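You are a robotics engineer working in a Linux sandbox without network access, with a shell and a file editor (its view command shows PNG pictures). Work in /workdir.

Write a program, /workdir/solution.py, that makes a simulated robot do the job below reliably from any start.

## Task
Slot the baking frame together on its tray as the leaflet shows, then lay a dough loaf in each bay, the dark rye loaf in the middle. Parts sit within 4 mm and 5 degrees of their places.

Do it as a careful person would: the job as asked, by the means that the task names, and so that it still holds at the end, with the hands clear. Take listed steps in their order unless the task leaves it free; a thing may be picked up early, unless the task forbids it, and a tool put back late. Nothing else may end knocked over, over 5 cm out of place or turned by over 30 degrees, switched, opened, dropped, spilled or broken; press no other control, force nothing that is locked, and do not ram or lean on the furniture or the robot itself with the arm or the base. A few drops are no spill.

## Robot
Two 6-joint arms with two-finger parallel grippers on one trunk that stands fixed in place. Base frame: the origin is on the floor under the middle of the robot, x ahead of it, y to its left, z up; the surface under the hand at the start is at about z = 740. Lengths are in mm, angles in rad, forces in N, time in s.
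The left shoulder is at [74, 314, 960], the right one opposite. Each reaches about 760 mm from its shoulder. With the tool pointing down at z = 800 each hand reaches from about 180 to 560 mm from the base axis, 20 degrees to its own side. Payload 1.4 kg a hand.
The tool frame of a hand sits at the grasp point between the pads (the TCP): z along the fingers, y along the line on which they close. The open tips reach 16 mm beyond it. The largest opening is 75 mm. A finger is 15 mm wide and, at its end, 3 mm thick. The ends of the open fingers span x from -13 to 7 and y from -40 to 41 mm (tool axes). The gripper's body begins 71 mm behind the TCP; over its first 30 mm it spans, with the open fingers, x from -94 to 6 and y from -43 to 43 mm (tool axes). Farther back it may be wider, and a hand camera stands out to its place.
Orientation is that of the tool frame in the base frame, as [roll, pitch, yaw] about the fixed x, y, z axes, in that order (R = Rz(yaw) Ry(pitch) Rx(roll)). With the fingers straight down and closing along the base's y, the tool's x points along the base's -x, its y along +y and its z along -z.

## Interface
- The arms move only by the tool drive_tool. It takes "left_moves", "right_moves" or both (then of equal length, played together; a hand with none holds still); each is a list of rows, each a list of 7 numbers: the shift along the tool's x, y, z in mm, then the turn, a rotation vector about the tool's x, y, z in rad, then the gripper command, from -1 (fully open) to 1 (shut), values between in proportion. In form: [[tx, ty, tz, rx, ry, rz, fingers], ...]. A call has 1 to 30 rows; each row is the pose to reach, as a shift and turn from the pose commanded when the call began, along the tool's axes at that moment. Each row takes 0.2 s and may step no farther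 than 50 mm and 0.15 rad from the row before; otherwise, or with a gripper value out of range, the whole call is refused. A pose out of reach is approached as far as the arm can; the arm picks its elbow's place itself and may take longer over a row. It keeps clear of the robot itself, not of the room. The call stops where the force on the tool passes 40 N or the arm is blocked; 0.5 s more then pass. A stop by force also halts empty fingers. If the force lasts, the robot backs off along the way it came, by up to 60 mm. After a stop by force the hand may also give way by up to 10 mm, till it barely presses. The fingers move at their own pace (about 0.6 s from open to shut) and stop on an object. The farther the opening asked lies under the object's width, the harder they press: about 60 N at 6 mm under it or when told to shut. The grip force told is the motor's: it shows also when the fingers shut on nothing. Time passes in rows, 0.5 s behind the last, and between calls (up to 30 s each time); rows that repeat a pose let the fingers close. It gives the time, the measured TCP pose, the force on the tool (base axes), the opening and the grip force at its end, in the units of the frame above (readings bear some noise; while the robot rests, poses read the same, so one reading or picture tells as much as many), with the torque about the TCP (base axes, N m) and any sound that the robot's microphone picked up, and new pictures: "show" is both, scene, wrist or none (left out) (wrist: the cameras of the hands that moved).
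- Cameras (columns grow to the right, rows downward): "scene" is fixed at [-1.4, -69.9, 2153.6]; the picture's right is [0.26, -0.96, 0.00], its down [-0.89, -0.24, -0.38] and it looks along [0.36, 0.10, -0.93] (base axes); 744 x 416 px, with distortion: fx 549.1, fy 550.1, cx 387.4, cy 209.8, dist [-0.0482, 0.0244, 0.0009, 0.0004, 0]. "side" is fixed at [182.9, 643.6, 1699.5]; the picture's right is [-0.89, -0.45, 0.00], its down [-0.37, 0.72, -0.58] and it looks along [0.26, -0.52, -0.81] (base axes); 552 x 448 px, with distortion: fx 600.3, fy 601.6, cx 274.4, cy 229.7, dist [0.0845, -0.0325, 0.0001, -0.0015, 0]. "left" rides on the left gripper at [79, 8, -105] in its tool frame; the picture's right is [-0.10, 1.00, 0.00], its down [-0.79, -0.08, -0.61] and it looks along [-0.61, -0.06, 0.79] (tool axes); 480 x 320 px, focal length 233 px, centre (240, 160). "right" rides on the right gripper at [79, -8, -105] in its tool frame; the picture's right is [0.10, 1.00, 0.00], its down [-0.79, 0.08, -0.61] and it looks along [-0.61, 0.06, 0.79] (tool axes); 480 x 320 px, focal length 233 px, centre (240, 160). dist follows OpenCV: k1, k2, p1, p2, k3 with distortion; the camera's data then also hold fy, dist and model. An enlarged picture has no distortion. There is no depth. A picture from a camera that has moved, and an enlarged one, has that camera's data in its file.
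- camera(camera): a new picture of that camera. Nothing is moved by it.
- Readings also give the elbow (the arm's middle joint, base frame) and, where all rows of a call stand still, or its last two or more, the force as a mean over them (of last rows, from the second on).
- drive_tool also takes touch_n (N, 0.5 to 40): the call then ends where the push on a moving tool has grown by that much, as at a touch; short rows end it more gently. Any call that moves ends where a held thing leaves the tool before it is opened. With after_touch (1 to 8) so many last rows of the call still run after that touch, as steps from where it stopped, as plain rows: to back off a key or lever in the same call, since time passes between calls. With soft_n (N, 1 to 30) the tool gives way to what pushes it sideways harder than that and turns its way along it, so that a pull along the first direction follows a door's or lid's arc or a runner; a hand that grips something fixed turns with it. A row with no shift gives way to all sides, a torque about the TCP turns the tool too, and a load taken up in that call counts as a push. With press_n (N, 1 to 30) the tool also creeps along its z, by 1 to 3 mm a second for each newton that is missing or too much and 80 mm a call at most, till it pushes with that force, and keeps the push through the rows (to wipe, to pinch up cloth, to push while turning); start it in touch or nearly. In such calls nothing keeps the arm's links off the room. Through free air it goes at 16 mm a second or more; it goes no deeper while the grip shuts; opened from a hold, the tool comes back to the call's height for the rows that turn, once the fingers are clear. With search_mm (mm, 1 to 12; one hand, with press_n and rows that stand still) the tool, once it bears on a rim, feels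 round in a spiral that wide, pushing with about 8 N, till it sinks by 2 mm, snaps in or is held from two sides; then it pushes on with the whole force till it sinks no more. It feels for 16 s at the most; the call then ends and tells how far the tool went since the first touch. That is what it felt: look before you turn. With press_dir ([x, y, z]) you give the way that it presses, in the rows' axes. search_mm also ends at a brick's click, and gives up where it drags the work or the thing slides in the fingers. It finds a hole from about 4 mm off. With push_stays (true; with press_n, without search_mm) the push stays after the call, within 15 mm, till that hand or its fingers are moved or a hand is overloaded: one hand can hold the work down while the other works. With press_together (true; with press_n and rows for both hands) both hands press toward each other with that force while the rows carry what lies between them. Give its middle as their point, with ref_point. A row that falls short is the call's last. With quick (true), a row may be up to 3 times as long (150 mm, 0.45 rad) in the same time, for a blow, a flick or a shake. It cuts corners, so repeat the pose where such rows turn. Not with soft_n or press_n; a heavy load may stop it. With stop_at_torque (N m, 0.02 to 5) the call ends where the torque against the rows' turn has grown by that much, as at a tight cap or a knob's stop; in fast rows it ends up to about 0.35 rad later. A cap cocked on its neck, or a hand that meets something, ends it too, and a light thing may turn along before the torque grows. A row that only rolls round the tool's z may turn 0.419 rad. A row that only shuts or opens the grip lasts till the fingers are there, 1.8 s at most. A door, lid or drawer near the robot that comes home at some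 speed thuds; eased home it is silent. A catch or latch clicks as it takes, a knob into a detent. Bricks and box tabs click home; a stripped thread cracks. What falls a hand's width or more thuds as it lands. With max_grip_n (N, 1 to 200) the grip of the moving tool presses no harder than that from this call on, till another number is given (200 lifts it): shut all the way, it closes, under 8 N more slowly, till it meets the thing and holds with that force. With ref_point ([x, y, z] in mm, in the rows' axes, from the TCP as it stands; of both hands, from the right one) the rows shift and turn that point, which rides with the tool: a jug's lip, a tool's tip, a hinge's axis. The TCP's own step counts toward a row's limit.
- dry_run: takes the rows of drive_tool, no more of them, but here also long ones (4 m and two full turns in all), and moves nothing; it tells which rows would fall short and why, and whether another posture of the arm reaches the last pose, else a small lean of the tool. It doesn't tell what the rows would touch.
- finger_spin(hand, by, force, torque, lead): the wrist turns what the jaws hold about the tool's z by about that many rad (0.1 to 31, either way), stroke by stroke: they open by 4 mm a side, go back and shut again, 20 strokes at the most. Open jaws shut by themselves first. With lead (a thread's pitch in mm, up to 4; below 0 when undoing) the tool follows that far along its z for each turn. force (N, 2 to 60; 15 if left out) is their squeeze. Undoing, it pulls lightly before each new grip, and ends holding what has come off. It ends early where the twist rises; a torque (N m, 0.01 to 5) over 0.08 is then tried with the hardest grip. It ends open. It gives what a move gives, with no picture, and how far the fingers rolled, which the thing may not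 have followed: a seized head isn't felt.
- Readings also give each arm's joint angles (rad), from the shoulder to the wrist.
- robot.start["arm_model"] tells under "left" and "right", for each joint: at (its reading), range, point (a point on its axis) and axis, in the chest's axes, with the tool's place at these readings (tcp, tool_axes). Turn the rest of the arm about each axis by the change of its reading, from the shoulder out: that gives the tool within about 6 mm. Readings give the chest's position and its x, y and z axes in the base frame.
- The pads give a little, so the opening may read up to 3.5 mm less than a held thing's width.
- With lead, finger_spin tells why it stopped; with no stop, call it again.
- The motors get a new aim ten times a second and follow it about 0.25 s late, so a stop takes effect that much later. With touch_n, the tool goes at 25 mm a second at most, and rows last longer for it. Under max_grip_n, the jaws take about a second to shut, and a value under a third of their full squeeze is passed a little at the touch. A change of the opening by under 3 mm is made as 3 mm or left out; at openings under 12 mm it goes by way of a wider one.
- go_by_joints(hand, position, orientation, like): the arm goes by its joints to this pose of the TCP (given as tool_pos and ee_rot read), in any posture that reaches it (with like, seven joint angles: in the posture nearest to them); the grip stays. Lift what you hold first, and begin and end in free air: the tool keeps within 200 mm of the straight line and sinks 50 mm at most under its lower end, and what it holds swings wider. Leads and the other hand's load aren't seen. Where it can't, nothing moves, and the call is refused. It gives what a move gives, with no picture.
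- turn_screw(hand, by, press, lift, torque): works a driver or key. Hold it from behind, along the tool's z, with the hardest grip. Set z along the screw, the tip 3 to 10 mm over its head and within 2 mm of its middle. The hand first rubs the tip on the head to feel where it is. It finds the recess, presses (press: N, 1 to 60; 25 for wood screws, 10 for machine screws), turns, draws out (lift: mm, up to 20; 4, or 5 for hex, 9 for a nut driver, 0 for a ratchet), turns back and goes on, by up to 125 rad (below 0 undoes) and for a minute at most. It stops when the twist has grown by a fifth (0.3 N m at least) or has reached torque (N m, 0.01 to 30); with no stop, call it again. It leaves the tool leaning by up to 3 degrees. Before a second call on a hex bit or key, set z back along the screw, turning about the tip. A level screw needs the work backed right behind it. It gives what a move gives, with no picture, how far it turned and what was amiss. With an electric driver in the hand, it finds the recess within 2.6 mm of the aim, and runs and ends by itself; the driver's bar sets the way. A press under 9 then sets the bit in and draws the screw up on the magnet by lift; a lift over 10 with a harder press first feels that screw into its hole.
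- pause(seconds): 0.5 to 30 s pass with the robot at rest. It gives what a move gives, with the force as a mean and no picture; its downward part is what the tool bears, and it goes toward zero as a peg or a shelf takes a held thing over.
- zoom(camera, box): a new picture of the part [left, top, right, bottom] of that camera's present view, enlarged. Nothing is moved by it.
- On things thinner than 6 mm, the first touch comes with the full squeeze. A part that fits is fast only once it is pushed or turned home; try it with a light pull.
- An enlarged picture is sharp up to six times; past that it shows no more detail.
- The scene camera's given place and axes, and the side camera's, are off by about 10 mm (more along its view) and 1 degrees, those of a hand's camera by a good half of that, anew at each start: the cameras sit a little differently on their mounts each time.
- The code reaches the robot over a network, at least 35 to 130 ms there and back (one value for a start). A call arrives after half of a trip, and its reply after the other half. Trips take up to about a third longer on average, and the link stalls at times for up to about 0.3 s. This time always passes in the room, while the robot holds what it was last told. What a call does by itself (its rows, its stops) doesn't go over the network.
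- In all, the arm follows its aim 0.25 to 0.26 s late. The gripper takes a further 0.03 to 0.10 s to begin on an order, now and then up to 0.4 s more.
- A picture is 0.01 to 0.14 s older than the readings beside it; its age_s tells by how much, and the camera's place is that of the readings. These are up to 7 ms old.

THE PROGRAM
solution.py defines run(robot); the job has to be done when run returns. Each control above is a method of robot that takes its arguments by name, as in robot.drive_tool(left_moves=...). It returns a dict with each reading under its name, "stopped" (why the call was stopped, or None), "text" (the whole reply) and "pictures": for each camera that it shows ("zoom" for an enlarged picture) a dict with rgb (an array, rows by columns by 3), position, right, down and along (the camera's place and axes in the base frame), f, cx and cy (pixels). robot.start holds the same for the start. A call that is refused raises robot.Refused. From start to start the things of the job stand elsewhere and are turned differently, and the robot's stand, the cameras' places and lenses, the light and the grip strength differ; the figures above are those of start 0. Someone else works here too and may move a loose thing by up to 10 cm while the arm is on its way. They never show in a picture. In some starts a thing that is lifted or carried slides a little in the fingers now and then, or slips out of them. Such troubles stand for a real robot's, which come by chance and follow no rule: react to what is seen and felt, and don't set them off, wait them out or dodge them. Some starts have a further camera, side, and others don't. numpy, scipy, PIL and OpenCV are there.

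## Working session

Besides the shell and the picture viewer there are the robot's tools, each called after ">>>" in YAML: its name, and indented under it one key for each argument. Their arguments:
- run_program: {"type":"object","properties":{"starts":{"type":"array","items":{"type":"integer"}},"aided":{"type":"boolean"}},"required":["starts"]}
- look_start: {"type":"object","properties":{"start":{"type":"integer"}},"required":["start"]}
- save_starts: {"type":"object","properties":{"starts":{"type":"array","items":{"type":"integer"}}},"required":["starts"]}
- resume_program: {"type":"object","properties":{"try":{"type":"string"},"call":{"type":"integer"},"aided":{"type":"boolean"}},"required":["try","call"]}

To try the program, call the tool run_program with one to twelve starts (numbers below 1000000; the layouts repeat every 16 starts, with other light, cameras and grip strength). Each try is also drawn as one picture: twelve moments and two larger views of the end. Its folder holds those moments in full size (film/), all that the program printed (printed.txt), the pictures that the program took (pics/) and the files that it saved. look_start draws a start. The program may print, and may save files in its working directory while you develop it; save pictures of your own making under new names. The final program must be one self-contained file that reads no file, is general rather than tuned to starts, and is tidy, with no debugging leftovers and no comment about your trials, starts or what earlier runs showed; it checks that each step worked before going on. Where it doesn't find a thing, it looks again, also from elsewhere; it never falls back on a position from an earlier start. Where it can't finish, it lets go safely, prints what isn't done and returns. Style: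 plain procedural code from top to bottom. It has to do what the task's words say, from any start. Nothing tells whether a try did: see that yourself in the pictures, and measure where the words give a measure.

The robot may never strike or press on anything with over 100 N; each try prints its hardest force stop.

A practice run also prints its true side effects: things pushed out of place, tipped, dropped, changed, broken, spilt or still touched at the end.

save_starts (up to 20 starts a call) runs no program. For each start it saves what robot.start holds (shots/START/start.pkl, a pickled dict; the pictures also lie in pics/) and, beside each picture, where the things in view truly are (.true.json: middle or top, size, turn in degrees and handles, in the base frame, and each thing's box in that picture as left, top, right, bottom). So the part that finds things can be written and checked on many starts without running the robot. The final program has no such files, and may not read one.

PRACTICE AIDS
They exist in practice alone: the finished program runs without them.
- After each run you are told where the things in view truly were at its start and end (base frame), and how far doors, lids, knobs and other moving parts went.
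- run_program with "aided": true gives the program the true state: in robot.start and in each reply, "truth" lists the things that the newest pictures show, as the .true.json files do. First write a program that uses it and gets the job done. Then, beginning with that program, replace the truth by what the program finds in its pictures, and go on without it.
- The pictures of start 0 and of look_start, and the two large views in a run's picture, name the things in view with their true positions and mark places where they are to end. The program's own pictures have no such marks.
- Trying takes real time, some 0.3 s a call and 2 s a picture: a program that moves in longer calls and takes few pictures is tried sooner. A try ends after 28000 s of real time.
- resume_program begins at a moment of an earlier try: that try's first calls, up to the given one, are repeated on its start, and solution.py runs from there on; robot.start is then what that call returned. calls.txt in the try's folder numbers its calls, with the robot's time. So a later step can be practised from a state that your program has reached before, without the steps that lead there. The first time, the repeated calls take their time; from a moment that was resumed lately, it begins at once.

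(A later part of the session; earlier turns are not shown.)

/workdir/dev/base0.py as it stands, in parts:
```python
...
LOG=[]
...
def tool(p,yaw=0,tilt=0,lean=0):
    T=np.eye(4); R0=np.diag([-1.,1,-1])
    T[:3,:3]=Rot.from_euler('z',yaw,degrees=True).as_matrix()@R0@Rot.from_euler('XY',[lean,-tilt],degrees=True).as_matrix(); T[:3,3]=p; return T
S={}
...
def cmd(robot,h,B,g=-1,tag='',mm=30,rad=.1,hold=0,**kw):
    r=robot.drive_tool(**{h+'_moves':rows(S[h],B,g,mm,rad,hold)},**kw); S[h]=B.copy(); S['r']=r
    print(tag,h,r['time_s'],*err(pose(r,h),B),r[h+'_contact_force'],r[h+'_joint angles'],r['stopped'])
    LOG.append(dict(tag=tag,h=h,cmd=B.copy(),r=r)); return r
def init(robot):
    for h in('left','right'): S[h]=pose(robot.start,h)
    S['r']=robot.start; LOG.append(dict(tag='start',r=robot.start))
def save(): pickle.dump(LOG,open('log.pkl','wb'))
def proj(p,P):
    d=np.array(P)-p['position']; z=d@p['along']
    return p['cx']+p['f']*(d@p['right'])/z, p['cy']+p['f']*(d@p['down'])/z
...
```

```bash
cd /workdir; cut -c1-420 runs/004_start0/printed.txt | sed -E 's/^(s[0-9] right [0-9.]+ \[[^]]*\] \[[^]]*\] \[[^]]*\]).*/\1/' | grep -v -e ^left_ -e ^chest
```

```text
a right 1.8 [-3.7  0.7  5.1] [ 0.38  0.17 -0.21] [-7.2, -4.8, -1.5] [0.562, 0.747, 0.0, 1.178, 1.216, 1.562, 0.565] None
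time_s: 1.8
right_tool_pos: [396.3, -59.3, 885.1]
right_ee_rot: [3.135, -0.003, 3.138]
right_contact_force: [-7.2, -4.8, -1.5]
right_ft_torque: [0.06, 0.08, -0.09]
right_grip_width: 75.0
right_grip_force: 0.1
right_joint angles: [0.562, 0.747, 0.0, 1.178, 1.216, 1.562, 0.565]
right_elbow: [228.9, -193.9, 1154.1]
right joints allow a turn about the tool's z of: [1.396, -2.618]
dict_keys(['stopped', 'text', 'time_s', 'left_tool_pos', 'left_ee_rot', 'left_contact_force', 'left_ft_torque', 'left_grip_width', 'left_grip_force', 'left_joint angles', 'left_elbow', 'right_tool_pos', 'right_ee_rot', 'right_contact_force', 'right_ft_torque', 'right_grip_width', 'right_grip_force', 'right_joint angles', 'right_elbow', "right joints allow a turn about the tool's z of", 'chest position', 'chest axes',
pause [-2.7  1.   5.9] [ 0.49 -0.   -0.09]
s0 right 5.1 [-3.6  1.   5.9] [ 0.49 -0.   -0.09] [-7.6, -4.3, -0.4]
s0 right 6.0 [-3.7  1.5  6. ] [ 0.61 -0.12 -0.09] [-9.6, -4.1, -1.7]
s0 right 6.8 [-4.2  1.6  5.5] [ 0.61 -0.12 -0.09] [-10.2, -4.9, -1.2]
s0 right 7.5 [-3.8  2.2  6.2] [ 0.72 -0.29 -0.09] [-9.7, -4.5, -1.3]
s0 right 8.3 [-2.3  2.7  5. ] [ 0.78 -0.4  -0.2 ] [-9.2, -5.6, -1.4]
s0 right 9.1 [-3.2  2.6  4.9] [ 0.72 -0.4  -0.2 ] [-11.2, -5.0, -1.9]
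s0 right 9.8 [-3.   3.2  5.6] [ 0.78 -0.52 -0.32] [-9.1, -4.8, -1.2]
s0 right 10.6 [-3.8  3.1  4.9] [ 0.72 -0.4  -0.2 ] [-10.2, -5.2, -2.5]
s0 right 11.4 [-2.7  3.2  4.6] [ 0.72 -0.4  -0.2 ] [-9.6, -5.2, -0.7]
s0 right 12.2 [-1.6  3.2  4.7] [ 0.72 -0.4  -0.2 ] [-6.8, -3.2, -0.6]
s0 right 12.9 [-0.5  3.3  4.8] [ 0.72 -0.4  -0.2 ] [-3.9, -0.9, 0.8]
s0 right 13.7 [0.6 3.4 4.8] [ 0.84 -0.4  -0.2 ] [-1.7, 0.1, 0.0]
s0 right 14.4 [1.  3.4 4.2] [ 0.66 -0.4  -0.2 ] [3.7, 2.4, 2.0]
s0 right 15.2 [0.4 2.6 2.4] [ 0.49 -0.   -0.21] [4.1, 2.0, 1.7]
s0 right 15.9 [1.1 2.7 2.2] [ 0.49 -0.   -0.21] [2.6, 2.2, 1.4]
s0 right 16.7 [0.6 2.  1. ] [ 0.32  0.29 -0.21] [4.0, 2.8, 1.6]
s0 right 17.5 [-0.1  1.  -1. ] [ 0.09  0.57 -0.09] [4.9, 3.5, 1.5]
s0 right 18.2 [-0.2  0.9 -2.6] [-0.02  0.8  -0.09] [6.6, 3.7, 2.1]
s1 right 19.0 [-0.5  0.4 -2.6] [-0.02  0.8   0.03] [5.0, 2.4, -0.6]
s1 right 19.8 [-0.7 -0.6 -2.6] [-0.02  0.8   0.03] [3.0, 0.9, 0.3]
s1 right 20.5 [-0.9 -1.3 -2.8] [-0.02  0.8   0.03] [2.7, 2.0, -0.5]
s1 right 21.3 [-1.  -2.2 -2.8] [-0.02  0.8   0.03] [2.2, 0.1, -0.6]
s1 right 22.1 [-1.2 -3.  -2.9] [-0.02  0.8  -0.09] [-1.4, -1.9, 0.3]
s1 right 22.8 [-1.4 -4.1 -2.9] [-0.09  0.92 -0.09] [-5.5, -4.2, -1.9]
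s1 right 23.6 [-1.9 -3.9 -2.8] [-0.02  0.8  -0.09] [-1.1, -1.7, -1.0]
s1 right 24.4 [-2.  -4.9 -2.8] [-0.02  0.8  -0.09] [-4.4, -4.7, -2.8]
s1 right 25.1 [-2.  -3.8 -2.6] [-0.02  0.8  -0.09] [-5.0, -5.2, -2.2]
s1 right 25.9 [-1.8 -2.7 -2.5] [-0.02  0.8  -0.09] [-0.9, -1.7, -0.6]
s1 right 26.6 [-1.7 -1.6 -2.4] [-0.02  0.69 -0.09] [1.4, 0.3, 0.0]
s1 right 27.4 [-1.6 -0.8 -2.4] [-0.02  0.69 -0.09] [1.8, 0.6, -0.9]
s1 right 28.2 [-0.9 -0.1 -2.3] [-0.02  0.69 -0.09] [3.5, 2.6, 0.5]
s1 right 28.9 [-0.9  0.7 -2.3] [-0.02  0.69 -0.09] [2.6, 2.1, 0.9]
s1 right 29.7 [-0.4  1.3 -2.3] [-0.02  0.69 -0.21] [4.3, 1.6, -0.2]
s1 right 30.4 [-0.5  2.  -2.6] [-0.02  0.69 -0.21] [6.5, 4.9, 1.1]
s1 right 31.2 [-1.4  1.8 -3.9] [-0.09  0.92 -0.32] [6.6, 4.6, 0.6]
s1 right 32.0 [-1.8  2.3 -4.7] [-0.2   0.97 -0.32] [5.9, 4.2, 0.2]
s2 right 32.7 [-2.   2.2 -5.9] [-0.2   0.97 -0.32] [5.8, 4.2, -0.3]
s2 right 33.5 [-2.3  2.3 -6.8] [-0.2   0.97 -0.32] [4.8, 4.2, 0.2]
s2 right 34.2 [-2.3  2.  -7.7] [-0.15  1.09 -0.32] [6.4, 4.7, 0.4]
s2 right 35.0 [-2.2  1.9 -8.6] [-0.26  1.09 -0.32] [1.3, 1.4, -1.1]
s2 right 35.8 [-2.1  1.9 -9.5] [-0.26  1.09 -0.32] [3.2, 2.0, -1.6]
s2 right 36.5 [ -2.    1.8 -10.4] [-0.15  1.09 -0.32] [5.7, 4.7, -0.8]
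s2 right 37.3 [ -2.4   1.4 -11.3] [-0.26  1.2  -0.32] [1.2, 1.3, -1.6]
s2 right 38.1 [ -3.    1.3 -12.1] [-0.37  1.2  -0.26] [2.8, 1.7, -1.8]
s2 right 38.9 [ -2.9   1.2 -11.1] [-0.37  1.2  -0.37] [0.6, 1.7, -1.4]
s2 right 39.6 [ -2.9   1.4 -10.1] [-0.32  1.2  -0.37] [1.1, 1.2, -1.3]
s2 right 40.4 [-2.9  1.3 -9.2] [-0.32  1.2  -0.37] [-2.6, 0.0, -1.4]
s2 right 41.1 [-2.8  1.4 -8.1] [-0.32  1.2  -0.37] [-1.3, 0.1, -1.5]
s2 right 41.9 [-2.6  1.4 -7.1] [-0.32  1.2  -0.37] [-1.7, 0.0, -2.0]
s2 right 42.7 [-2.5  1.5 -6. ] [-0.32  1.09 -0.37] [1.8, 2.4, -0.6]
s2 right 43.4 [-2.1  1.5 -5. ] [-0.2   1.09 -0.38] [6.1, 3.7, -0.1]
s2 right 44.2 [-2.   1.6 -4.1] [-0.2   0.97 -0.43] [5.6, 4.2, 1.4]
s2 right 45.0 [-1.2  1.9 -3.3] [-0.09  0.92 -0.43] [5.1, 4.5, 1.8]
s2 right 45.7 [-1.2  1.8 -3.3] [-0.09  0.92 -0.43] [7.3, 4.5, 0.7]
21.84732460975647
p right 47.3 [-1.3 -3.9 -9.8] [-0.37  1.71  0.11] [8.7, 4.6, -1.0] [0.604, 0.737, 0.0, 1.36, 0.855, 1.707, 0.586] None
p right 49.5 [  0.   -5.2 -10.2] [-1.39  1.04 -0.98] [4.7, 2.5, -1.0] [0.606, 0.726, 0.0, 1.381, 0.805, 1.604, 0.094] None
p right 51.6 [-2.1 -2.7 -9. ] [-0.09  1.31  0.36] [0.9, 0.5, -2.0] [0.607, 0.726, 0.0, 1.372, 0.845, 1.707, 0.586] None
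p right 53.8 [-1.5 -1.6  0.6] [0.72 0.3  0.41] [-5.2, -4.9, -0.8] [0.607, 0.728, 0.0, 1.326, 0.969, 1.792, 1.11] None
p right 56.0 [ 1.2 -3.7 -4.5] [-0.75  0.51 -1.21] [6.2, 4.1, 0.9] [0.607, 0.726, 0.0, 1.354, 0.862, 1.73, 0.611] None
p right 57.3 [-0.7 -0.6  5.5] [ 1.22 -0.07  0.44] [-6.8, -6.3, -1.3] [0.66, 0.798, 0.0, 1.194, 1.028, 1.85, 0.614] None
p right 58.7 [-1.7 -1.9 -7.3] [-1.14  0.68 -0.39] [7.1, 6.4, 0.2] [0.616, 0.731, 0.0, 1.356, 0.86, 1.731, 0.604] None
p right 60.1 [-2.3 -1.7 -9.8] [-1.33  1.25 -0.41] [5.2, 4.6, -1.1] [0.56, 0.654, 0.0, 1.513, 0.691, 1.576, 0.588] None
p right 61.6 [0.3 0.  5.2] [ 1.08 -0.3   0.38] [-4.6, -4.4, -0.8] [0.607, 0.691, 0.0, 1.375, 0.843, 1.705, 0.588] None
p right 63.2 [-1.4 -2.5 -8.1] [-0.44  1.69  0.37] [6.5, 3.8, -0.2] [0.667, 0.56, 0.0, 1.686, 0.496, 1.871, 0.599] None
p right 64.8 [-0.5 -1.2  4.2] [ 0.02 -1.21  0.1 ] [-6.4, -4.9, -1.1] [0.616, 0.686, 0.0, 1.389, 0.834, 1.731, 0.595] None
p right 68.9 [ 3.5 -3.1  7.4] [ 0.28 -0.9  -0.99] [-8.8, -10.1, -1.7] [0.742, 1.061, 0.0, 0.712, 1.353, 1.578, -0.812] None
p right 69.7 [-47.5  11.8   4.9] [16.76 -3.2  -0.22] [-8.3, -8.8, -1.7] [0.74, 1.206, 0.0, 0.438, 1.436, 1.585, -0.819] None
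p right 72.9 [-60.6  -1.  -10.3] [11.09  0.81  0.65] [7.4, 6.7, -0.2] [0.691, 0.766, 0.0, 1.326, 0.935, 1.414, 0.164] None
p right 77.4 [-61.5  -0.5 -16.6] [11.34  0.77  1.12] [5.9, 3.8, -2.6] [0.518, 0.524, 0.0, 1.815, 0.717, 1.391, 1.73] None
38.67712616920471
{'stopped': None, 'text': "right hand would fall short: row 2 (row 2: the arm can't take that pose from this posture; short by 135.0 mm and 0.593 rad; no clear posture reaches the last pose from here)", 'right hand would fall short': "row 2 (row 2: the arm can't take that pose from this posture; short by 135.0 mm and 0.593 rad; no clear posture reaches the last pose from here)", 'truth': [{'name': 'frame baking tray'
p right 80.5 [-61.3 -13.7 -72.7] [12.12  0.87 -0.57] [2.0, -0.5, -2.7] [-0.23, 0.145, 0.0, 2.124, 0.935, 1.367, 0.122] None
p left 84.0 [-8.4  3.1  2.1] [-0.31  0.6  -0.32] [-5.9, 2.8, -1.4] [0.286, 0.258, 0.0, 1.829, 0.895, 1.611, 0.276] None
p left 86.4 [-4.5  3.4  2.5] [ 0.09  0.88 -0.68] [-5.6, 4.9, -0.5] [0.641, 0.654, 0.0, 1.47, 0.67, 1.813, 0.585] None
g left 88.5 [-2.7  2.1  2.7] [-0.29  0.42 -0.63] [-3.8, 4.1, 0.3] [0.641, 0.654, 0.0, 1.47, 0.66, 1.815, 0.586] None
g left 90.5 [-2.5  2.1  2.7] [-0.29  0.42 -0.63] [-4.3, 4.6, -0.1] [0.641, 0.654, 0.0, 1.47, 0.66, 1.815, 0.586] None
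g left 92.5 [-2.5  1.9  2.8] [-0.29  0.31 -0.63] [-3.7, 3.4, 0.0] [0.641, 0.654, 0.0, 1.468, 0.66, 1.815, 0.586] None
p left 97.2 [-1.  -1.6  3.2] [ 0.14 -0.8   0.6 ] [-5.7, -6.4, -2.6] [-0.759, 0.428, 0.0, 1.407, 1.293, 1.564, -0.4] None
```

```bash
cd /workdir; cat > dev/kin0.py <<'E'
import numpy as np,pickle
from scipy.spatial.transform import Rotation as Rot
np.set_printoptions(suppress=True,linewidth=200,precision=3)
IDX=[0,1,3,4,5,6]
def pose(r,h):
    T=np.eye(4); T[:3,:3]=Rot.from_euler('xyz',r[h+'_ee_rot']).as_matrix(); T[:3,3]=r[h+'_tool_pos']; return T
def fk(m,q,ch):
    T=np.eye(4); T[:3,3]=ch; ax=[];pt=[]
    for k,j in enumerate(IDX):
        a=np.array(m['axis'][j]);a/=np.linalg.norm(a);p=np.array(m['point'][j])
        ax.append(T[:3,:3]@a);pt.append(T[:3,:3]@p+T[:3,3])
        R=Rot.from_rotvec(a*(q[k]-m['at'][j])).as_matrix();D=np.eye(4);D[:3,:3]=R;D[:3,3]=p-R@p;T=T@D
    E=np.eye(4);E[:3,:3]=Rot.from_matrix(np.array(m['tool_axes']).T).as_matrix();E[:3,3]=m['tcp'];T=T@E
    J=np.array([np.r_[np.cross(a,T[:3,3]-p),a] for a,p in zip(ax,pt)]).T
    return T,J,np.array(ax),np.array(pt)
def ik(m,B,q,ch):
    q=np.array(q,float)
    for i in range(30):
        T,J,_,_=fk(m,q,ch);e=np.r_[B[:3,3]-T[:3,3],Rot.from_matrix(B[:3,:3]@T[:3,:3].T).as_rotvec()]
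        q+=np.linalg.solve(J,e)
        if np.abs(e).max()<1e-6:break
    return q
E
cat > dev/a1.py <<'E'
from kin0 import *
L=pickle.load(open('runs/004_start0/log.pkl','rb'))
s=L[0]['r'];ch=s['chest position']
for st in (0,1,2,5):
  d=pickle.load(open(f'shots/{st}/start.pkl','rb'))
  for h in('left','right'):
    T,J,ax,pt=fk(d['arm_model'][h],[0,0,np.pi/2,np.pi/2,np.pi/2,0],[0,0,0]); print(st,h,T[:3,3],pt.ravel().round(1)); 
    if st==0: print(ax.ravel(),T[:3,:3].ravel())
for e in L[1:]:
    if 'cmd' not in e: continue
    h=e['h'];m=s['arm_model'][h];r=e['r'];q=np.array(r[h+'_joint angles'])[IDX]
    T,J,_,_=fk(m,q,ch);P=pose(r,h);qr=ik(m,P,q,ch)
    try:qc=ik(m,e['cmd'],q,ch)
    except:continue
    tau=J.T@np.r_[np.array(r[h+'_contact_force'])/1000,r[h+'_ft_torque']]
    print(e['tag'],(T[:3,3]-P[:3,3]).round(1),'q',(qr*1000).round(0).astype(int),'lag',((qc-qr)*1000).round(1),'tau',tau.round(2))
E
python3 dev/a1.py | awk 'NR<=10 || NR%2==0 || NR>64'; python3 - <<'E'
import pickle,cv2,numpy as np
L=pickle.load(open('/workdir/runs/004_start0/log.pkl','rb'))
P=[(i,c,p) for i,e in enumerate(L) for c,p in e['r']['pictures'].items() if c in('left','right')]
print([(i,c) for i,c,p in P])
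sel=[2,3,4,12,14,17,19,20,21,22,23,18]
ims=[P[k][2]['rgb'][:,:,::-1] for k in sel]
cv2.imwrite('/workdir/v/a.png',np.vstack([np.hstack(ims[i:i+3]) for i in range(0,12,3)]))
E
```

```text
0 left [281.026 300.045  83.642] [ 60.  300.  -40.9  80.  300.   -0.   80.  300.  264.  325.  300.  324.  364.5 300.  250.  325.  300.  214.7]
[ 0.  0. -1. -0.  1.  0. -0.  1. -0. -0.  1. -0.  1.  0. -0.  0.  0.  1.] [-1. -0. -0. -0.  1.  0.  0.  0. -1.]
0 right [ 280.965 -299.971   83.743] [  60.  -300.   -40.9   80.  -300.     0.    80.  -300.   264.   325.  -300.   324.   364.5 -300.   250.   325.  -300.   214.7]
[ 0.  0.  1. -0.  1.  0. -0.  1.  0. -0.  1.  0. -1. -0. -0.  0. -0. -1.] [-1. -0.  0. -0.  1. -0. -0. -0. -1.]
1 left [281.021 300.058  83.696] [ 60.  300.  -40.9  80.  299.9   0.   80.  300.  264.  325.  299.9 324.  364.5 300.  250.  325.1 300.  214.7]
1 right [ 281.009 -300.024   83.695] [  60.  -300.   -40.9   80.1 -300.    -0.    80.  -300.   264.   325.  -300.   324.   364.5 -300.   250.   325.  -300.   214.7]
2 left [281.004 300.021  83.704] [ 60.  300.  -40.9  80.  300.    0.   80.  299.9 264.  324.9 300.  324.  364.4 300.  250.  325.  300.  214.7]
2 right [ 280.991 -299.99    83.725] [  60.  -300.   -40.9   80.  -300.    -0.    80.  -300.   264.   325.  -300.   324.   364.6 -300.   250.   325.  -300.   214.7]
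5 left [280.957 299.977  83.674] [ 60.  300.  -40.9  80.  300.    0.   80.  300.  263.9 325.  300.  324.  364.5 300.  249.9 325.  299.9 214.7]
5 right [ 280.954 -300.005   83.623] [  60.  -300.   -40.9   80.  -300.     0.    80.  -299.9  264.   325.  -300.   324.   364.5 -300.   250.   325.  -300.   214.7]
s0 [ 0.1 -0.4 -0.3] q [ 561  746 1175 1216 1564  562] lag [ -3.3  20.4 -11.6  -4.2   7.3  -4.9] tau [ 0.36  0.78  2.4   2.06 -0.11 -0.17]
s0 [ 0.1 -0.1  0.4] q [ 560  750 1169 1215 1563  562] lag [ -4.9  24.3 -19.8   2.8   7.9  -6.5] tau [ 0.76  1.31  3.27  2.66 -0.25 -0.18]
s0 [-0.2  0.5  0.4] q [ 557  762 1150 1216 1563  561] lag [ -4.6  20.8 -15.    7.4   7.8  -8.1] tau [ 0.22  1.32  3.12  2.5  -0.06 -0.15]
s0 [ 0.  -0.  -0.2] q [ 557  766 1140 1220 1564  563] lag [ -6.5  25.  -19.7   9.6   6.7 -12.1] tau [ 0.53  1.19  2.92  2.38 -0.12 -0.18]
s0 [0.1 0.1 0.5] q [ 557  771 1137 1222 1564  560] lag [ -6.2  20.5 -16.1   8.3   6.9  -9.8] tau [ 0.53  1.04  2.98  2.54 -0.17 -0.21]
s0 [-0.2 -0.  -0.2] q [ 557  772 1134 1223 1564  560] lag [-3.9 11.2  0.8  0.6  6.9 -7.5] tau [ 0.6  -0.05  0.81  0.92 -0.28  0.  ]
s0 [-0.1 -0.3  0. ] q [ 558  771 1138 1221 1565  561] lag [-2.7  3.9 11.1 -2.9  6.1 -6.2] tau [-0.09 -1.13 -1.6  -0.99 -0.11  0.13]
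s0 [-0.3  0.1  0.5] q [ 558  771 1147 1219 1564  562] lag [-0.8 -4.4 16.4 -7.4  7.3 -4.4] tau [ 0.14 -0.76 -1.14 -0.7  -0.19  0.08]
s0 [-0.2 -0.1 -0.1] q [ 559  770 1163 1216 1564  561] lag [  0.6 -11.3  13.8 -10.1   6.7  -1. ] tau [ 0.05 -1.03 -1.89 -1.33 -0.15  0.11]
s1 [-0.1  0.1 -0.1] q [ 562  772 1167 1215 1564  561] lag [  1.2 -14.6  12.2  -9.8   7.1   1.9] tau [-0.36 -0.2  -1.35 -1.32  0.06  0.07]
s1 [ 0.3 -0.2  0.1] q [ 563  771 1169 1213 1564  562] lag [ 3.9 -8.8  1.6 -4.8  7.1  4.6] tau [ 0.05 -0.03 -0.75 -0.77 -0.08  0.06]
s1 [-0.3  0.   0.3] q [ 563  770 1171 1212 1564  565] lag [ 6.9 -3.1 -8.7 -0.2  7.2  5.4] tau [-0.23  0.06  0.53  0.53  0.09 -0.15]
s1 [ 0.4 -0.5  0.4] q [ 566  770 1170 1213 1564  568] lag [  7.7   2.1 -17.3   3.2   7.2   6.2] tau [-0.24  0.55  0.72  0.41  0.1  -0.15]
s1 [0.  0.1 0.2] q [ 567  770 1170 1213 1564  568] lag [  7.4   2.3 -17.    2.6   7.2   5.9] tau [-0.49  1.38  2.3   1.53  0.27 -0.27]
s1 [-0.3 -0.1 -0. ] q [ 567  770 1170 1213 1565  569] lag [ 3.3 -2.4 -7.6 -0.3  6.1  1.8] tau [-0.21 -0.04 -0.29 -0.25  0.03 -0.02]
s1 [-0.2 -0.  -0.2] q [ 565  772 1166 1214 1565  567] lag [ 1.5 -9.3  4.8 -5.8  6.1 -0.1] tau [ 0.06 -0.55 -1.28 -1.02 -0.13  0.08]
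s1 [-0.4  0.2 -0.2] q [ 563  772 1166 1215 1565  567] lag [ -0.4 -14.6  13.8  -9.6   6.1  -3.9] tau [-0.46 -0.25 -1.14 -1.04  0.11  0.03]
s1 [-0.1  0.4  0.2] q [ 561  770 1177 1210 1564  567] lag [ -1.9 -17.2  11.2  -8.3   7.2  -7.4] tau [-0.06 -0.88 -2.29 -1.87 -0.13  0.22]
s2 [ 0.4 -0.2  0.1] q [ 561  768 1183 1207 1565  567] lag [ -3.8 -19.2   6.4  -3.5   6.1  -9.3] tau [-0.02 -0.47 -1.88 -1.71 -0.12  0.23]
s2 [ 0.3 -0.2 -0.1] q [ 560  768 1183 1208 1563  566] lag [ -3.1 -19.9   0.    2.4   8.   -8.6] tau [ 0.01 -0.85 -2.28 -1.9  -0.17  0.24]
s2 [-0.3 -0.4 -0.7] q [ 561  770 1180 1211 1564  566] lag [ -3.3 -22.6  -2.5   6.6   6.3  -8.8] tau [-0.14  0.3  -0.71 -0.98 -0.03  0.13]
s2 [-0.5 -0.2  0. ] q [ 560  769 1180 1213 1563  565] lag [ -2.3 -23.   -9.4  12.2   7.4  -7.8] tau [ 0.09  0.43 -0.18 -0.52 -0.06  0.12]
s2 [-0.4 -0.2 -0.1] q [ 560  768 1182 1213 1565  567] lag [ -3.  -21.5 -11.2  11.4   5.7  -9.5] tau [ 0.4   0.37 -0.16 -0.46 -0.17  0.1 ]
s2 [ 0.  -0.1 -0.1] q [ 560  767 1183 1212 1564  567] lag [ -2.9 -20.2  -5.9   5.3   6.6  -9.4] tau [ 0.53  0.7   0.86  0.43 -0.27  0.09]
s2 [0.2 0.1 0.2] q [ 560  769 1180 1214 1564  566] lag [ -2.8 -20.5   3.   -3.3   6.6  -9.2] tau [ 0.35  0.85  0.76  0.21 -0.16  0.06]
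s2 [0.1 0.3 0.1] q [ 559  768 1181 1211 1564  566] lag [ -2.1 -18.3   8.1  -7.7   7.2  -8.6] tau [-0.24 -0.52 -1.89 -1.67 -0.03  0.18]
s2 [-0.2  0.2  0.2] q [ 559  768 1181 1207 1564  566] lag [ -1.7 -17.6  14.3 -11.    7.2  -9.2] tau [ 0.23 -1.23 -2.17 -1.49 -0.26  0.26]
s2 [0.1 0.1 0.5] q [ 559  769 1184 1203 1564  566] lag [ -1.5 -17.4  13.9 -10.9   7.2  -9. ] tau [-0.28 -0.92 -2.42 -1.95 -0.01  0.24]
p [ 0.1  0.2 -0.4] q [ 603  736 1360  857 1706  588] lag [  9.9 -24.9   3.8  -5.7  13.9   9.4] tau [-0.44 -0.68 -2.77 -2.32  0.14  0.11]
p [-0.4 -0.4  0.1] q [ 607  727 1381  803 1606   95] lag [  5.9 -27.7   7.2  -8.6 -12.   -8.6] tau [-0.33 -0.2  -1.42 -1.27  0.21  0.03]
p [0.1 0.1 0.6] q [ 607  727 1372  845 1706  587] lag [  6.7 -15.7  -9.1   6.7  14.1  10.3] tau [ 0.04  0.67  0.12 -0.29 -0.09 -0.04]
p [ 0.1 -0.1  0.4] q [ 608  729 1326  969 1793 1112] lag [  6.1  13.4 -20.8  13.1  14.7  12. ] tau [-0.4   1.01  2.26  1.64  0.11 -0.33]
p [ 0.2 -0.1  0.4] q [ 607  727 1354  862 1729  611] lag [  6.1 -15.5   9.  -10.4  -8.6 -13.6] tau [-0.13 -1.19 -2.5  -1.78  0.07  0.23]
p [-0.1 -0.   0. ] q [ 660  798 1195 1027 1849  615] lag [  5.6  27.  -23.9  14.4  17.4  11.9] tau [-0.47  1.49  2.95  2.2   0.06 -0.33]
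p [0.3 0.5 0.6] q [ 616  730 1359  858 1731  604] lag [ -2.3 -19.1   4.   -7.1 -11.1  -7.1] tau [ 0.46 -1.09 -2.92 -2.22 -0.14  0.32]
p [0.4 0.3 0.4] q [ 560  654 1515  690 1576  588] lag [ -2.9 -27.8  10.4 -13.4 -10.7  -7.3] tau [ 0.24 -0.3  -1.91 -1.57 -0.    0.28]
p [ 0.3 -0.3  0.7] q [ 608  692 1377  841 1705  588] lag [  5.2  19.5 -13.1   9.9  14.9   8.9] tau [-0.37  0.93  2.08  1.48  0.09 -0.24]
p [-0.   0.2  0.1] q [ 667  561 1685  498 1871  597] lag [  8.1 -22.    8.6 -11.9  17.1   8.7] tau [-0.23 -0.73 -2.42 -1.68  0.    0.13]
p [0.  0.1 0.3] q [ 616  685 1392  831 1732  596] lag [ -3.   26.  -28.3  20.  -11.9   1.4] tau [-0.16  1.26  2.72  1.93  0.12 -0.21]
p [-0.2  0.3  0.6] q [ 741 1063  711 1353 1578 -812] lag [ 7.9 19.2 -6.7  2.3 -7.1 -9.3] tau [-1.2   2.05  3.38  3.08  0.27  0.43]
p [ 0.1 -0.1  0.1] q [ 740 1207  436 1437 1585 -820] lag [   -20.9   6599.9 -13062.5   6698.4    181.3    -14.2] tau [-0.93  1.63  2.34  2.43  0.05  0.43]
p [0.5 0.1 0.1] q [ 691  767 1326  937 1412  165] lag [  -22.7   980.9 -1958.   1089.4   158.5   -20.2] tau [-0.07 -1.06 -2.99 -2.34  0.08  0.01]
p [ 0.3 -0.2 -0.2] q [ 519  523 1815  718 1392 1729] lag [  -2.3  220.5 -490.8  356.   179.2    9.6] tau [-0.32  0.14 -1.81 -1.48  0.23  0.26]
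p [ 0.4  0.1 -0.1] q [-230  144 2125  936 1368  123] lag [ 184.5   88.6 -440.3  288.9  202.6  180.9] tau [-0.13  0.34 -0.31 -0.69  0.18  0.02]
p [ 0.3 -0.3  0.1] q [ 285  257 1831  895 1611  277] lag [  5.6  27.1 -26.5  -8.6  10.    9.6] tau [-0.21  0.87  2.42  1.64  0.08 -0.2 ]
p [-0.2 -0.3 -0. ] q [ 641  655 1469  671 1815  585] lag [  3.7  15.1 -12.  -13.3  12.8  12.3] tau [-0.29  1.11  2.58  1.88  0.06 -0.31]
g [ 0.1 -0.2  0.3] q [ 640  654 1471  660 1814  586] lag [  3.9  15.6 -14.   -1.7  13.1  11.3] tau [-0.46  0.53  1.73  1.37  0.12 -0.28]
g [-0.1 -0.2  0.3] q [ 640  655 1470  660 1814  586] lag [  4.2  15.  -13.   -2.   13.2  11.6] tau [-0.6   0.75  2.03  1.53  0.17 -0.22]
g [ 0.4 -0.4  0.8] q [ 641  654 1471  658 1816  587] lag [  3.4  16.  -14.6   0.2  11.8  11.2] tau [-0.23  0.62  1.67  1.29  0.09 -0.25]
p [-0.   0.3 -0.1] q [-759  429 1406 1295 1563 -399] lag [  3.3  19.  -12.5   5.3   7.8  -7.3] tau [ 0.07  0.84  2.6   1.9  -0.21  0.22]
[(0, 'right'), (0, 'left'), (1, 'right'), (56, 'right'), (57, 'right'), (58, 'right'), (59, 'right'), (60, 'right'), (61, 'right'), (62, 'right'), (63, 'right'), (64, 'right'), (65, 'right'), (66, 'right'), (67, 'right'), (68, 'right'), (69, 'right'), (70, 'right'), (71, 'right'), (72, 'left'), (73, 'left'), (76, 'left'), (77, 'left'), (78, 'left')]
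```

View /workdir/v/a.png

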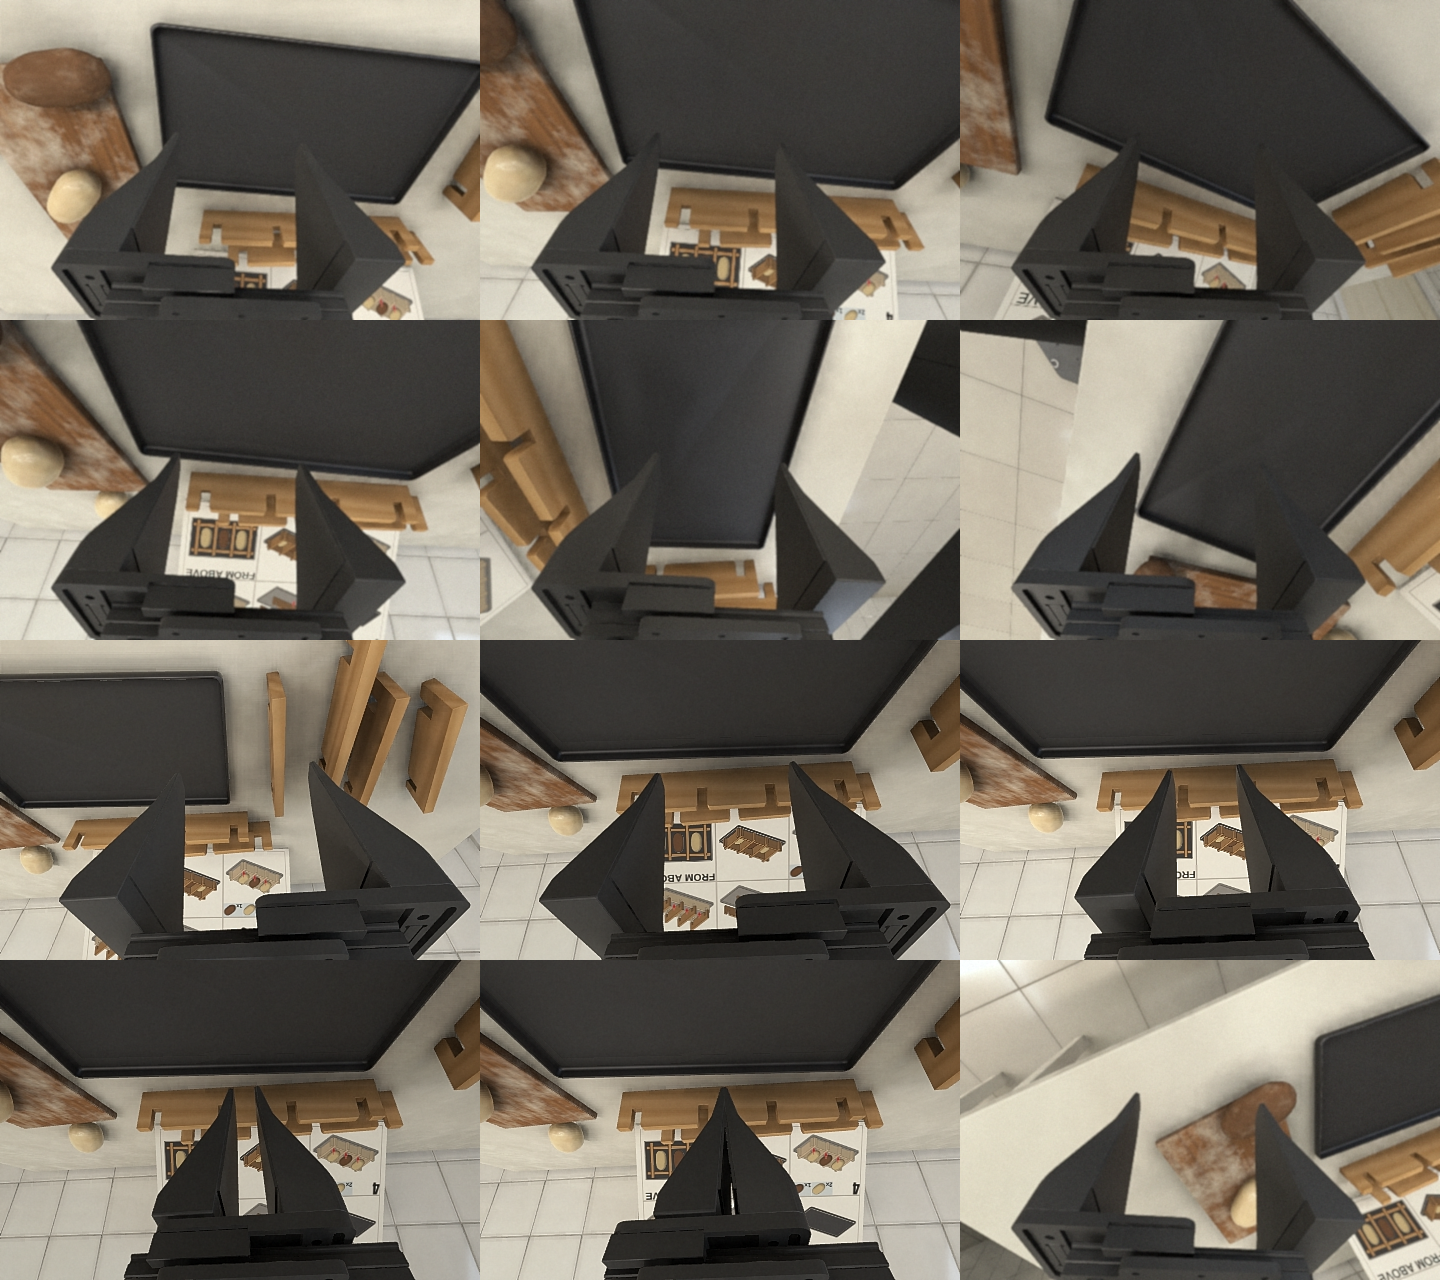

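```bash
cd /workdir; python3 - <<'E'
import pickle,cv2,numpy as np
L=pickle.load(open('/workdir/runs/004_start0/log.pkl','rb'))
P=[(i,e['cam'],e['r']['pictures']['zoom']) for i,e in enumerate(L) if 'cam' in e]
print([(i,c,p['f'],p['rgb'].shape) for i,c,p in P])
g=lambda k:P[k][2]['rgb'][:448,:552,::-1]
cv2.imwrite('/workdir/v/a.png',np.vstack([np.hstack([g(0),g(2)]),np.hstack([g(3),g(4)])]))
E
```

```text
[(74, 'side', 1435.7, (449, 552, 3)), (75, 'scene', 1353.9, (417, 744, 3)), (80, 'side', 3656.2, (449, 552, 3)), (81, 'side', 3919.2, (449, 552, 3)), (82, 'side', 2797.5, (449, 552, 3)), (83, 'side', 1315.7, (449, 552, 3)), (84, 'side', 1558.8, (449, 552, 3)), (85, 'scene', 3323.7, (417, 744, 3)), (86, 'scene', 2064.4, (417, 744, 3)), (87, 'scene', 2457.4, (417, 744, 3)), (88, 'scene', 1423.5, (417, 744, 3))]
```

View /workdir/v/a.png

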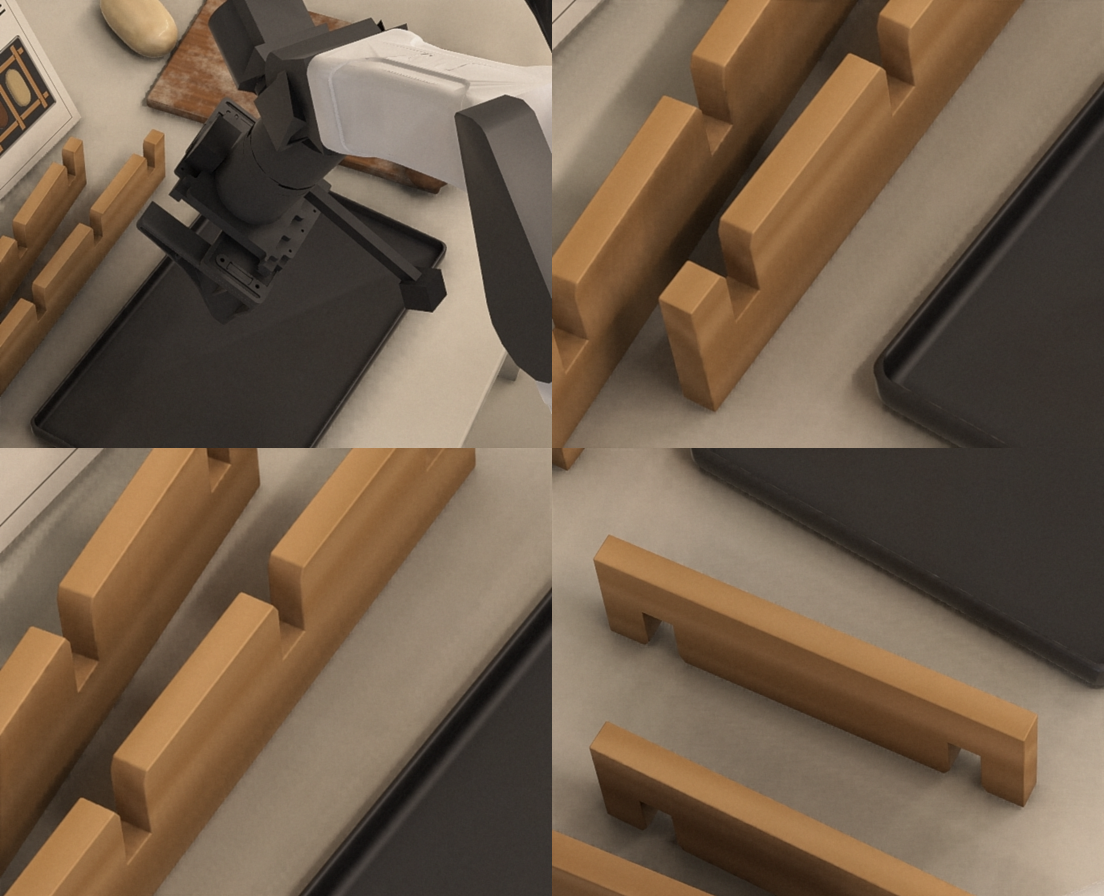

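```bash
cd /workdir; cat dev/base0.py > solution.py; cat >> solution.py <<'E'
def hz(robot,h,P,half,tag):
    p=robot.camera(camera=h)['pictures'][h] if 'pics'+h not in S else S['pics'+h]
    u,v=proj(p,P); k=half*p['f']/np.linalg.norm(np.array(P)-p['position'])
    r=robot.zoom(camera=h,box=[int(max(0,u-k*1.5)),int(max(0,v-k)),int(min(480,u+k*1.5)),int(min(320,v+k))]); LOG.append(dict(tag=tag,cam=h,r=r))
def run(robot):
    init(robot)
    cmd(robot,'right',tool([350,-300,950],0,0,0))
    cmd(robot,'left',tool([380,200,900],0,10,0))
    cmd(robot,'left',tool([470,30,830],0,42,0),hold=2)
    cmd(robot,'left',tool([470,30,810],0,42,0),hold=2)
    hz(robot,'left',[605,35,767],130,'long')
    hz(robot,'left',[605,0,767],30,'long')
    hz(robot,'left',[605,150,767],45,'long')
    cmd(robot,'left',tool([350,120,980],0,0,0),hold=2)
    cmd(robot,'right',tool([350,-120,980],90,55,0),hold=2)
    hz(robot,'right',[350,120,1030],110,'fingx')
    cmd(robot,'left',tool([350,120,980],-90,0,0),hold=2)
    hz(robot,'right',[350,120,1030],90,'fingy')
    cmd(robot,'left',tool([350,120,980],-90,0,0),g=.5,hold=5)
    hz(robot,'right',[350,120,1030],90,'fingy')
    cmd(robot,'left',tool([300,450,980],0,0,0),hold=2)
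    cmd(robot,'right',tool([460,90,850],90,42,0),hold=2)
    cmd(robot,'right',tool([460,110,815],90,42,0),hold=2)
    hz(robot,'right',[465,236,767],75,'cross')
    hz(robot,'right',[405,236,760],30,'cross')
    cmd(robot,'right',tool([460,0,900],0,30,0),hold=2)
    cmd(robot,'right',tool([640,-80,880],0,30,0),hold=2)
    hz(robot,'right',[750,-80,800],80,'plan')
    save()
E
```

```text
(no output)
```

>>> run_program:
  starts: [0]
  aided: true

```text
start 0: the program ran to its end; ended at 38 s after 31 calls; force stops 0; side effects: none; picture: runs/005_start0/film.png
truly, at the start (base frame, mm): frame baking tray middle [451.0, 9.0, 748.0], turned -95.0 degrees; long frame side middle [605.0, 35.0, 767.0], turned -92.0 degrees; long frame side middle [651.0, 74.0, 767.0], turned -88.0 degrees; frame cross board middle [465.0, 236.0, 767.0], turned 2.0 degrees; frame cross board middle [426.0, 304.0, 767.0], turned 0.0 degrees; frame cross board middle [476.0, 346.0, 767.0], turned 4.0 degrees; frame cross board middle [486.0, 422.0, 767.0], turned 18.0 degrees; rye dough loaf middle [386.0, -242.0, 771.0], turned -83.0 degrees; white dough loaf middle [543.0, -290.0, 771.0], turned 139.0 degrees; white dough loaf middle [703.0, -278.0, 759.0], turned 150.0 degrees; floured loaf board middle [515.0, -283.0, 746.0], turned -86.0 degrees
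truly, at the end (base frame, mm): frame baking tray middle [451.0, 9.0, 748.0], turned -95.0 degrees; long frame side middle [605.0, 35.0, 767.0], turned -92.0 degrees; long frame side middle [651.0, 74.0, 767.0], turned -88.0 degrees; frame cross board middle [465.0, 236.0, 767.0], turned 2.0 degrees; frame cross board middle [426.0, 304.0, 767.0], turned 0.0 degrees; frame cross board middle [476.0, 346.0, 767.0], turned 4.0 degrees; frame cross board middle [486.0, 422.0, 767.0], turned 18.0 degrees; rye dough loaf middle [386.0, -242.0, 771.0], turned -83.0 degrees; white dough loaf middle [543.0, -290.0, 771.0], turned 139.0 degrees; white dough loaf middle [703.0, -278.0, 759.0], turned 150.0 degrees; floured loaf board middle [515.0, -283.0, 746.0], turned -86.0 degrees; baking frame leaflet middle [814.0, 50.0, 873.0], turned -97.0 degrees
 right 2.4 [-6.1  0.5  0.6] [-0.03  0.69 -1.41] [-5.7, 0.1, -1.9] [-0.002, 0.229, 0.0, 1.689, 1.236, 1.571, 0.023] None
 left 5.5 [-6.4  3.1  2.1] [-0.59  0.78 -1.17] [-5.9, 2.2, -1.2] [0.281, 0.267, 0.0, 1.819, 0.899, 1.602, 0.258] None
 left 7.9 [-5.2  4.5  2.4] [ 0.29  0.92 -0.87] [-4.8, 4.9, 1.5] [0.679, 0.585, 0.0, 1.778, 0.178, 1.991, 0.531] None
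 left 9.0 [ 0.8 -0.1  7.7] [-0.37  0.   -0.82] [-0.8, 1.0, 1.7] [0.679, 0.63, 0.0, 1.778, 0.113, 1.993, 0.531] None
 left 12.0 [ 0.5 -0.1 -9.9] [1.12 0.92 0.37] [-0.7, -1.3, -2.6] [0.497, 0.445, 0.0, 1.321, 1.4, 1.581, 0.504] None
 right 16.5 [ 0.3 -5.2 -2. ] [-1.03  0.2  -1.01] [-3.9, -0.8, -3.0] [0.225, 0.017, 0.0, 1.963, 0.845, 0.668, -1.171] None
 left 20.8 [ 3.4  2.6 -3.9] [0.8  0.62 1.22] [6.5, -3.4, 3.3] [0.648, 0.389, 0.0, 1.375, 1.393, 1.576, -0.902] None
 left 23.1 [ 2.7  2.1 -3.8] [0.8  0.5  0.99] [6.4, -3.7, 3.1] [0.649, 0.389, 0.0, 1.377, 1.393, 1.576, -0.904] None
 left 27.3 [-4.2  0.1  1.8] [ 0.78  0.05 -1.01] [-5.3, -4.4, -3.2] [-0.483, 0.166, 0.0, 1.639, 1.332, 1.583, -0.501] None
 right 30.3 [ 0.  -3.7  7.2] [ 1.09 -0.48  0.63] [-9.7, -6.8, 0.1] [0.651, 0.862, 0.0, 1.183, 0.581, 0.997, -0.778] None
 right 31.6 [-4.8 -6.4  4. ] [0.11 0.75 0.61] [-7.4, -6.5, 0.2] [0.684, 0.963, 0.0, 1.147, 0.527, 1.012, -0.744] None
 right 36.1 [ -1.3  -1.  -10.2] [0.02 1.12 0.62] [1.2, -0.1, -2.5] [0.696, 0.686, 0.0, 1.283, 0.77, 1.883, 0.623] None
 right 37.8 [-33.3  19.   16.5] [ 1.16 -3.02 -0.96] [-5.7, -1.8, 0.3] [0.447, 1.213, 0.0, 0.314, 1.082, 1.801, 0.407] None
```

```bash
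cd /workdir; python3 - <<'E'
import pickle,cv2,numpy as np
L=pickle.load(open('/workdir/runs/005_start0/log.pkl','rb'))
P=[(i,e['tag'],e['r']['pictures']['zoom']) for i,e in enumerate(L) if 'cam' in e]
print([(i,c,p['f'],p['rgb'].shape) for i,c,p in P])
ims=[p['rgb'][:320,:480,::-1] for _,_,p in P]
cv2.imwrite('/workdir/v/a.png',np.vstack([np.hstack(ims[i:i+3]) for i in range(0,9,3)]))
E
```

```text
[(5, 'long', 338.3, (320, 480, 3)), (6, 'long', 1488.4, (320, 480, 3)), (7, 'long', 1048.1, (320, 480, 3)), (10, 'fingx', 551.2, (320, 480, 3)), (12, 'fingy', 676.5, (320, 480, 3)), (14, 'fingy', 676.5, (320, 480, 3)), (18, 'cross', 581.4, (320, 480, 3)), (19, 'cross', 1488.4, (320, 480, 3)), (22, 'plan', 605.0, (320, 480, 3))]
```

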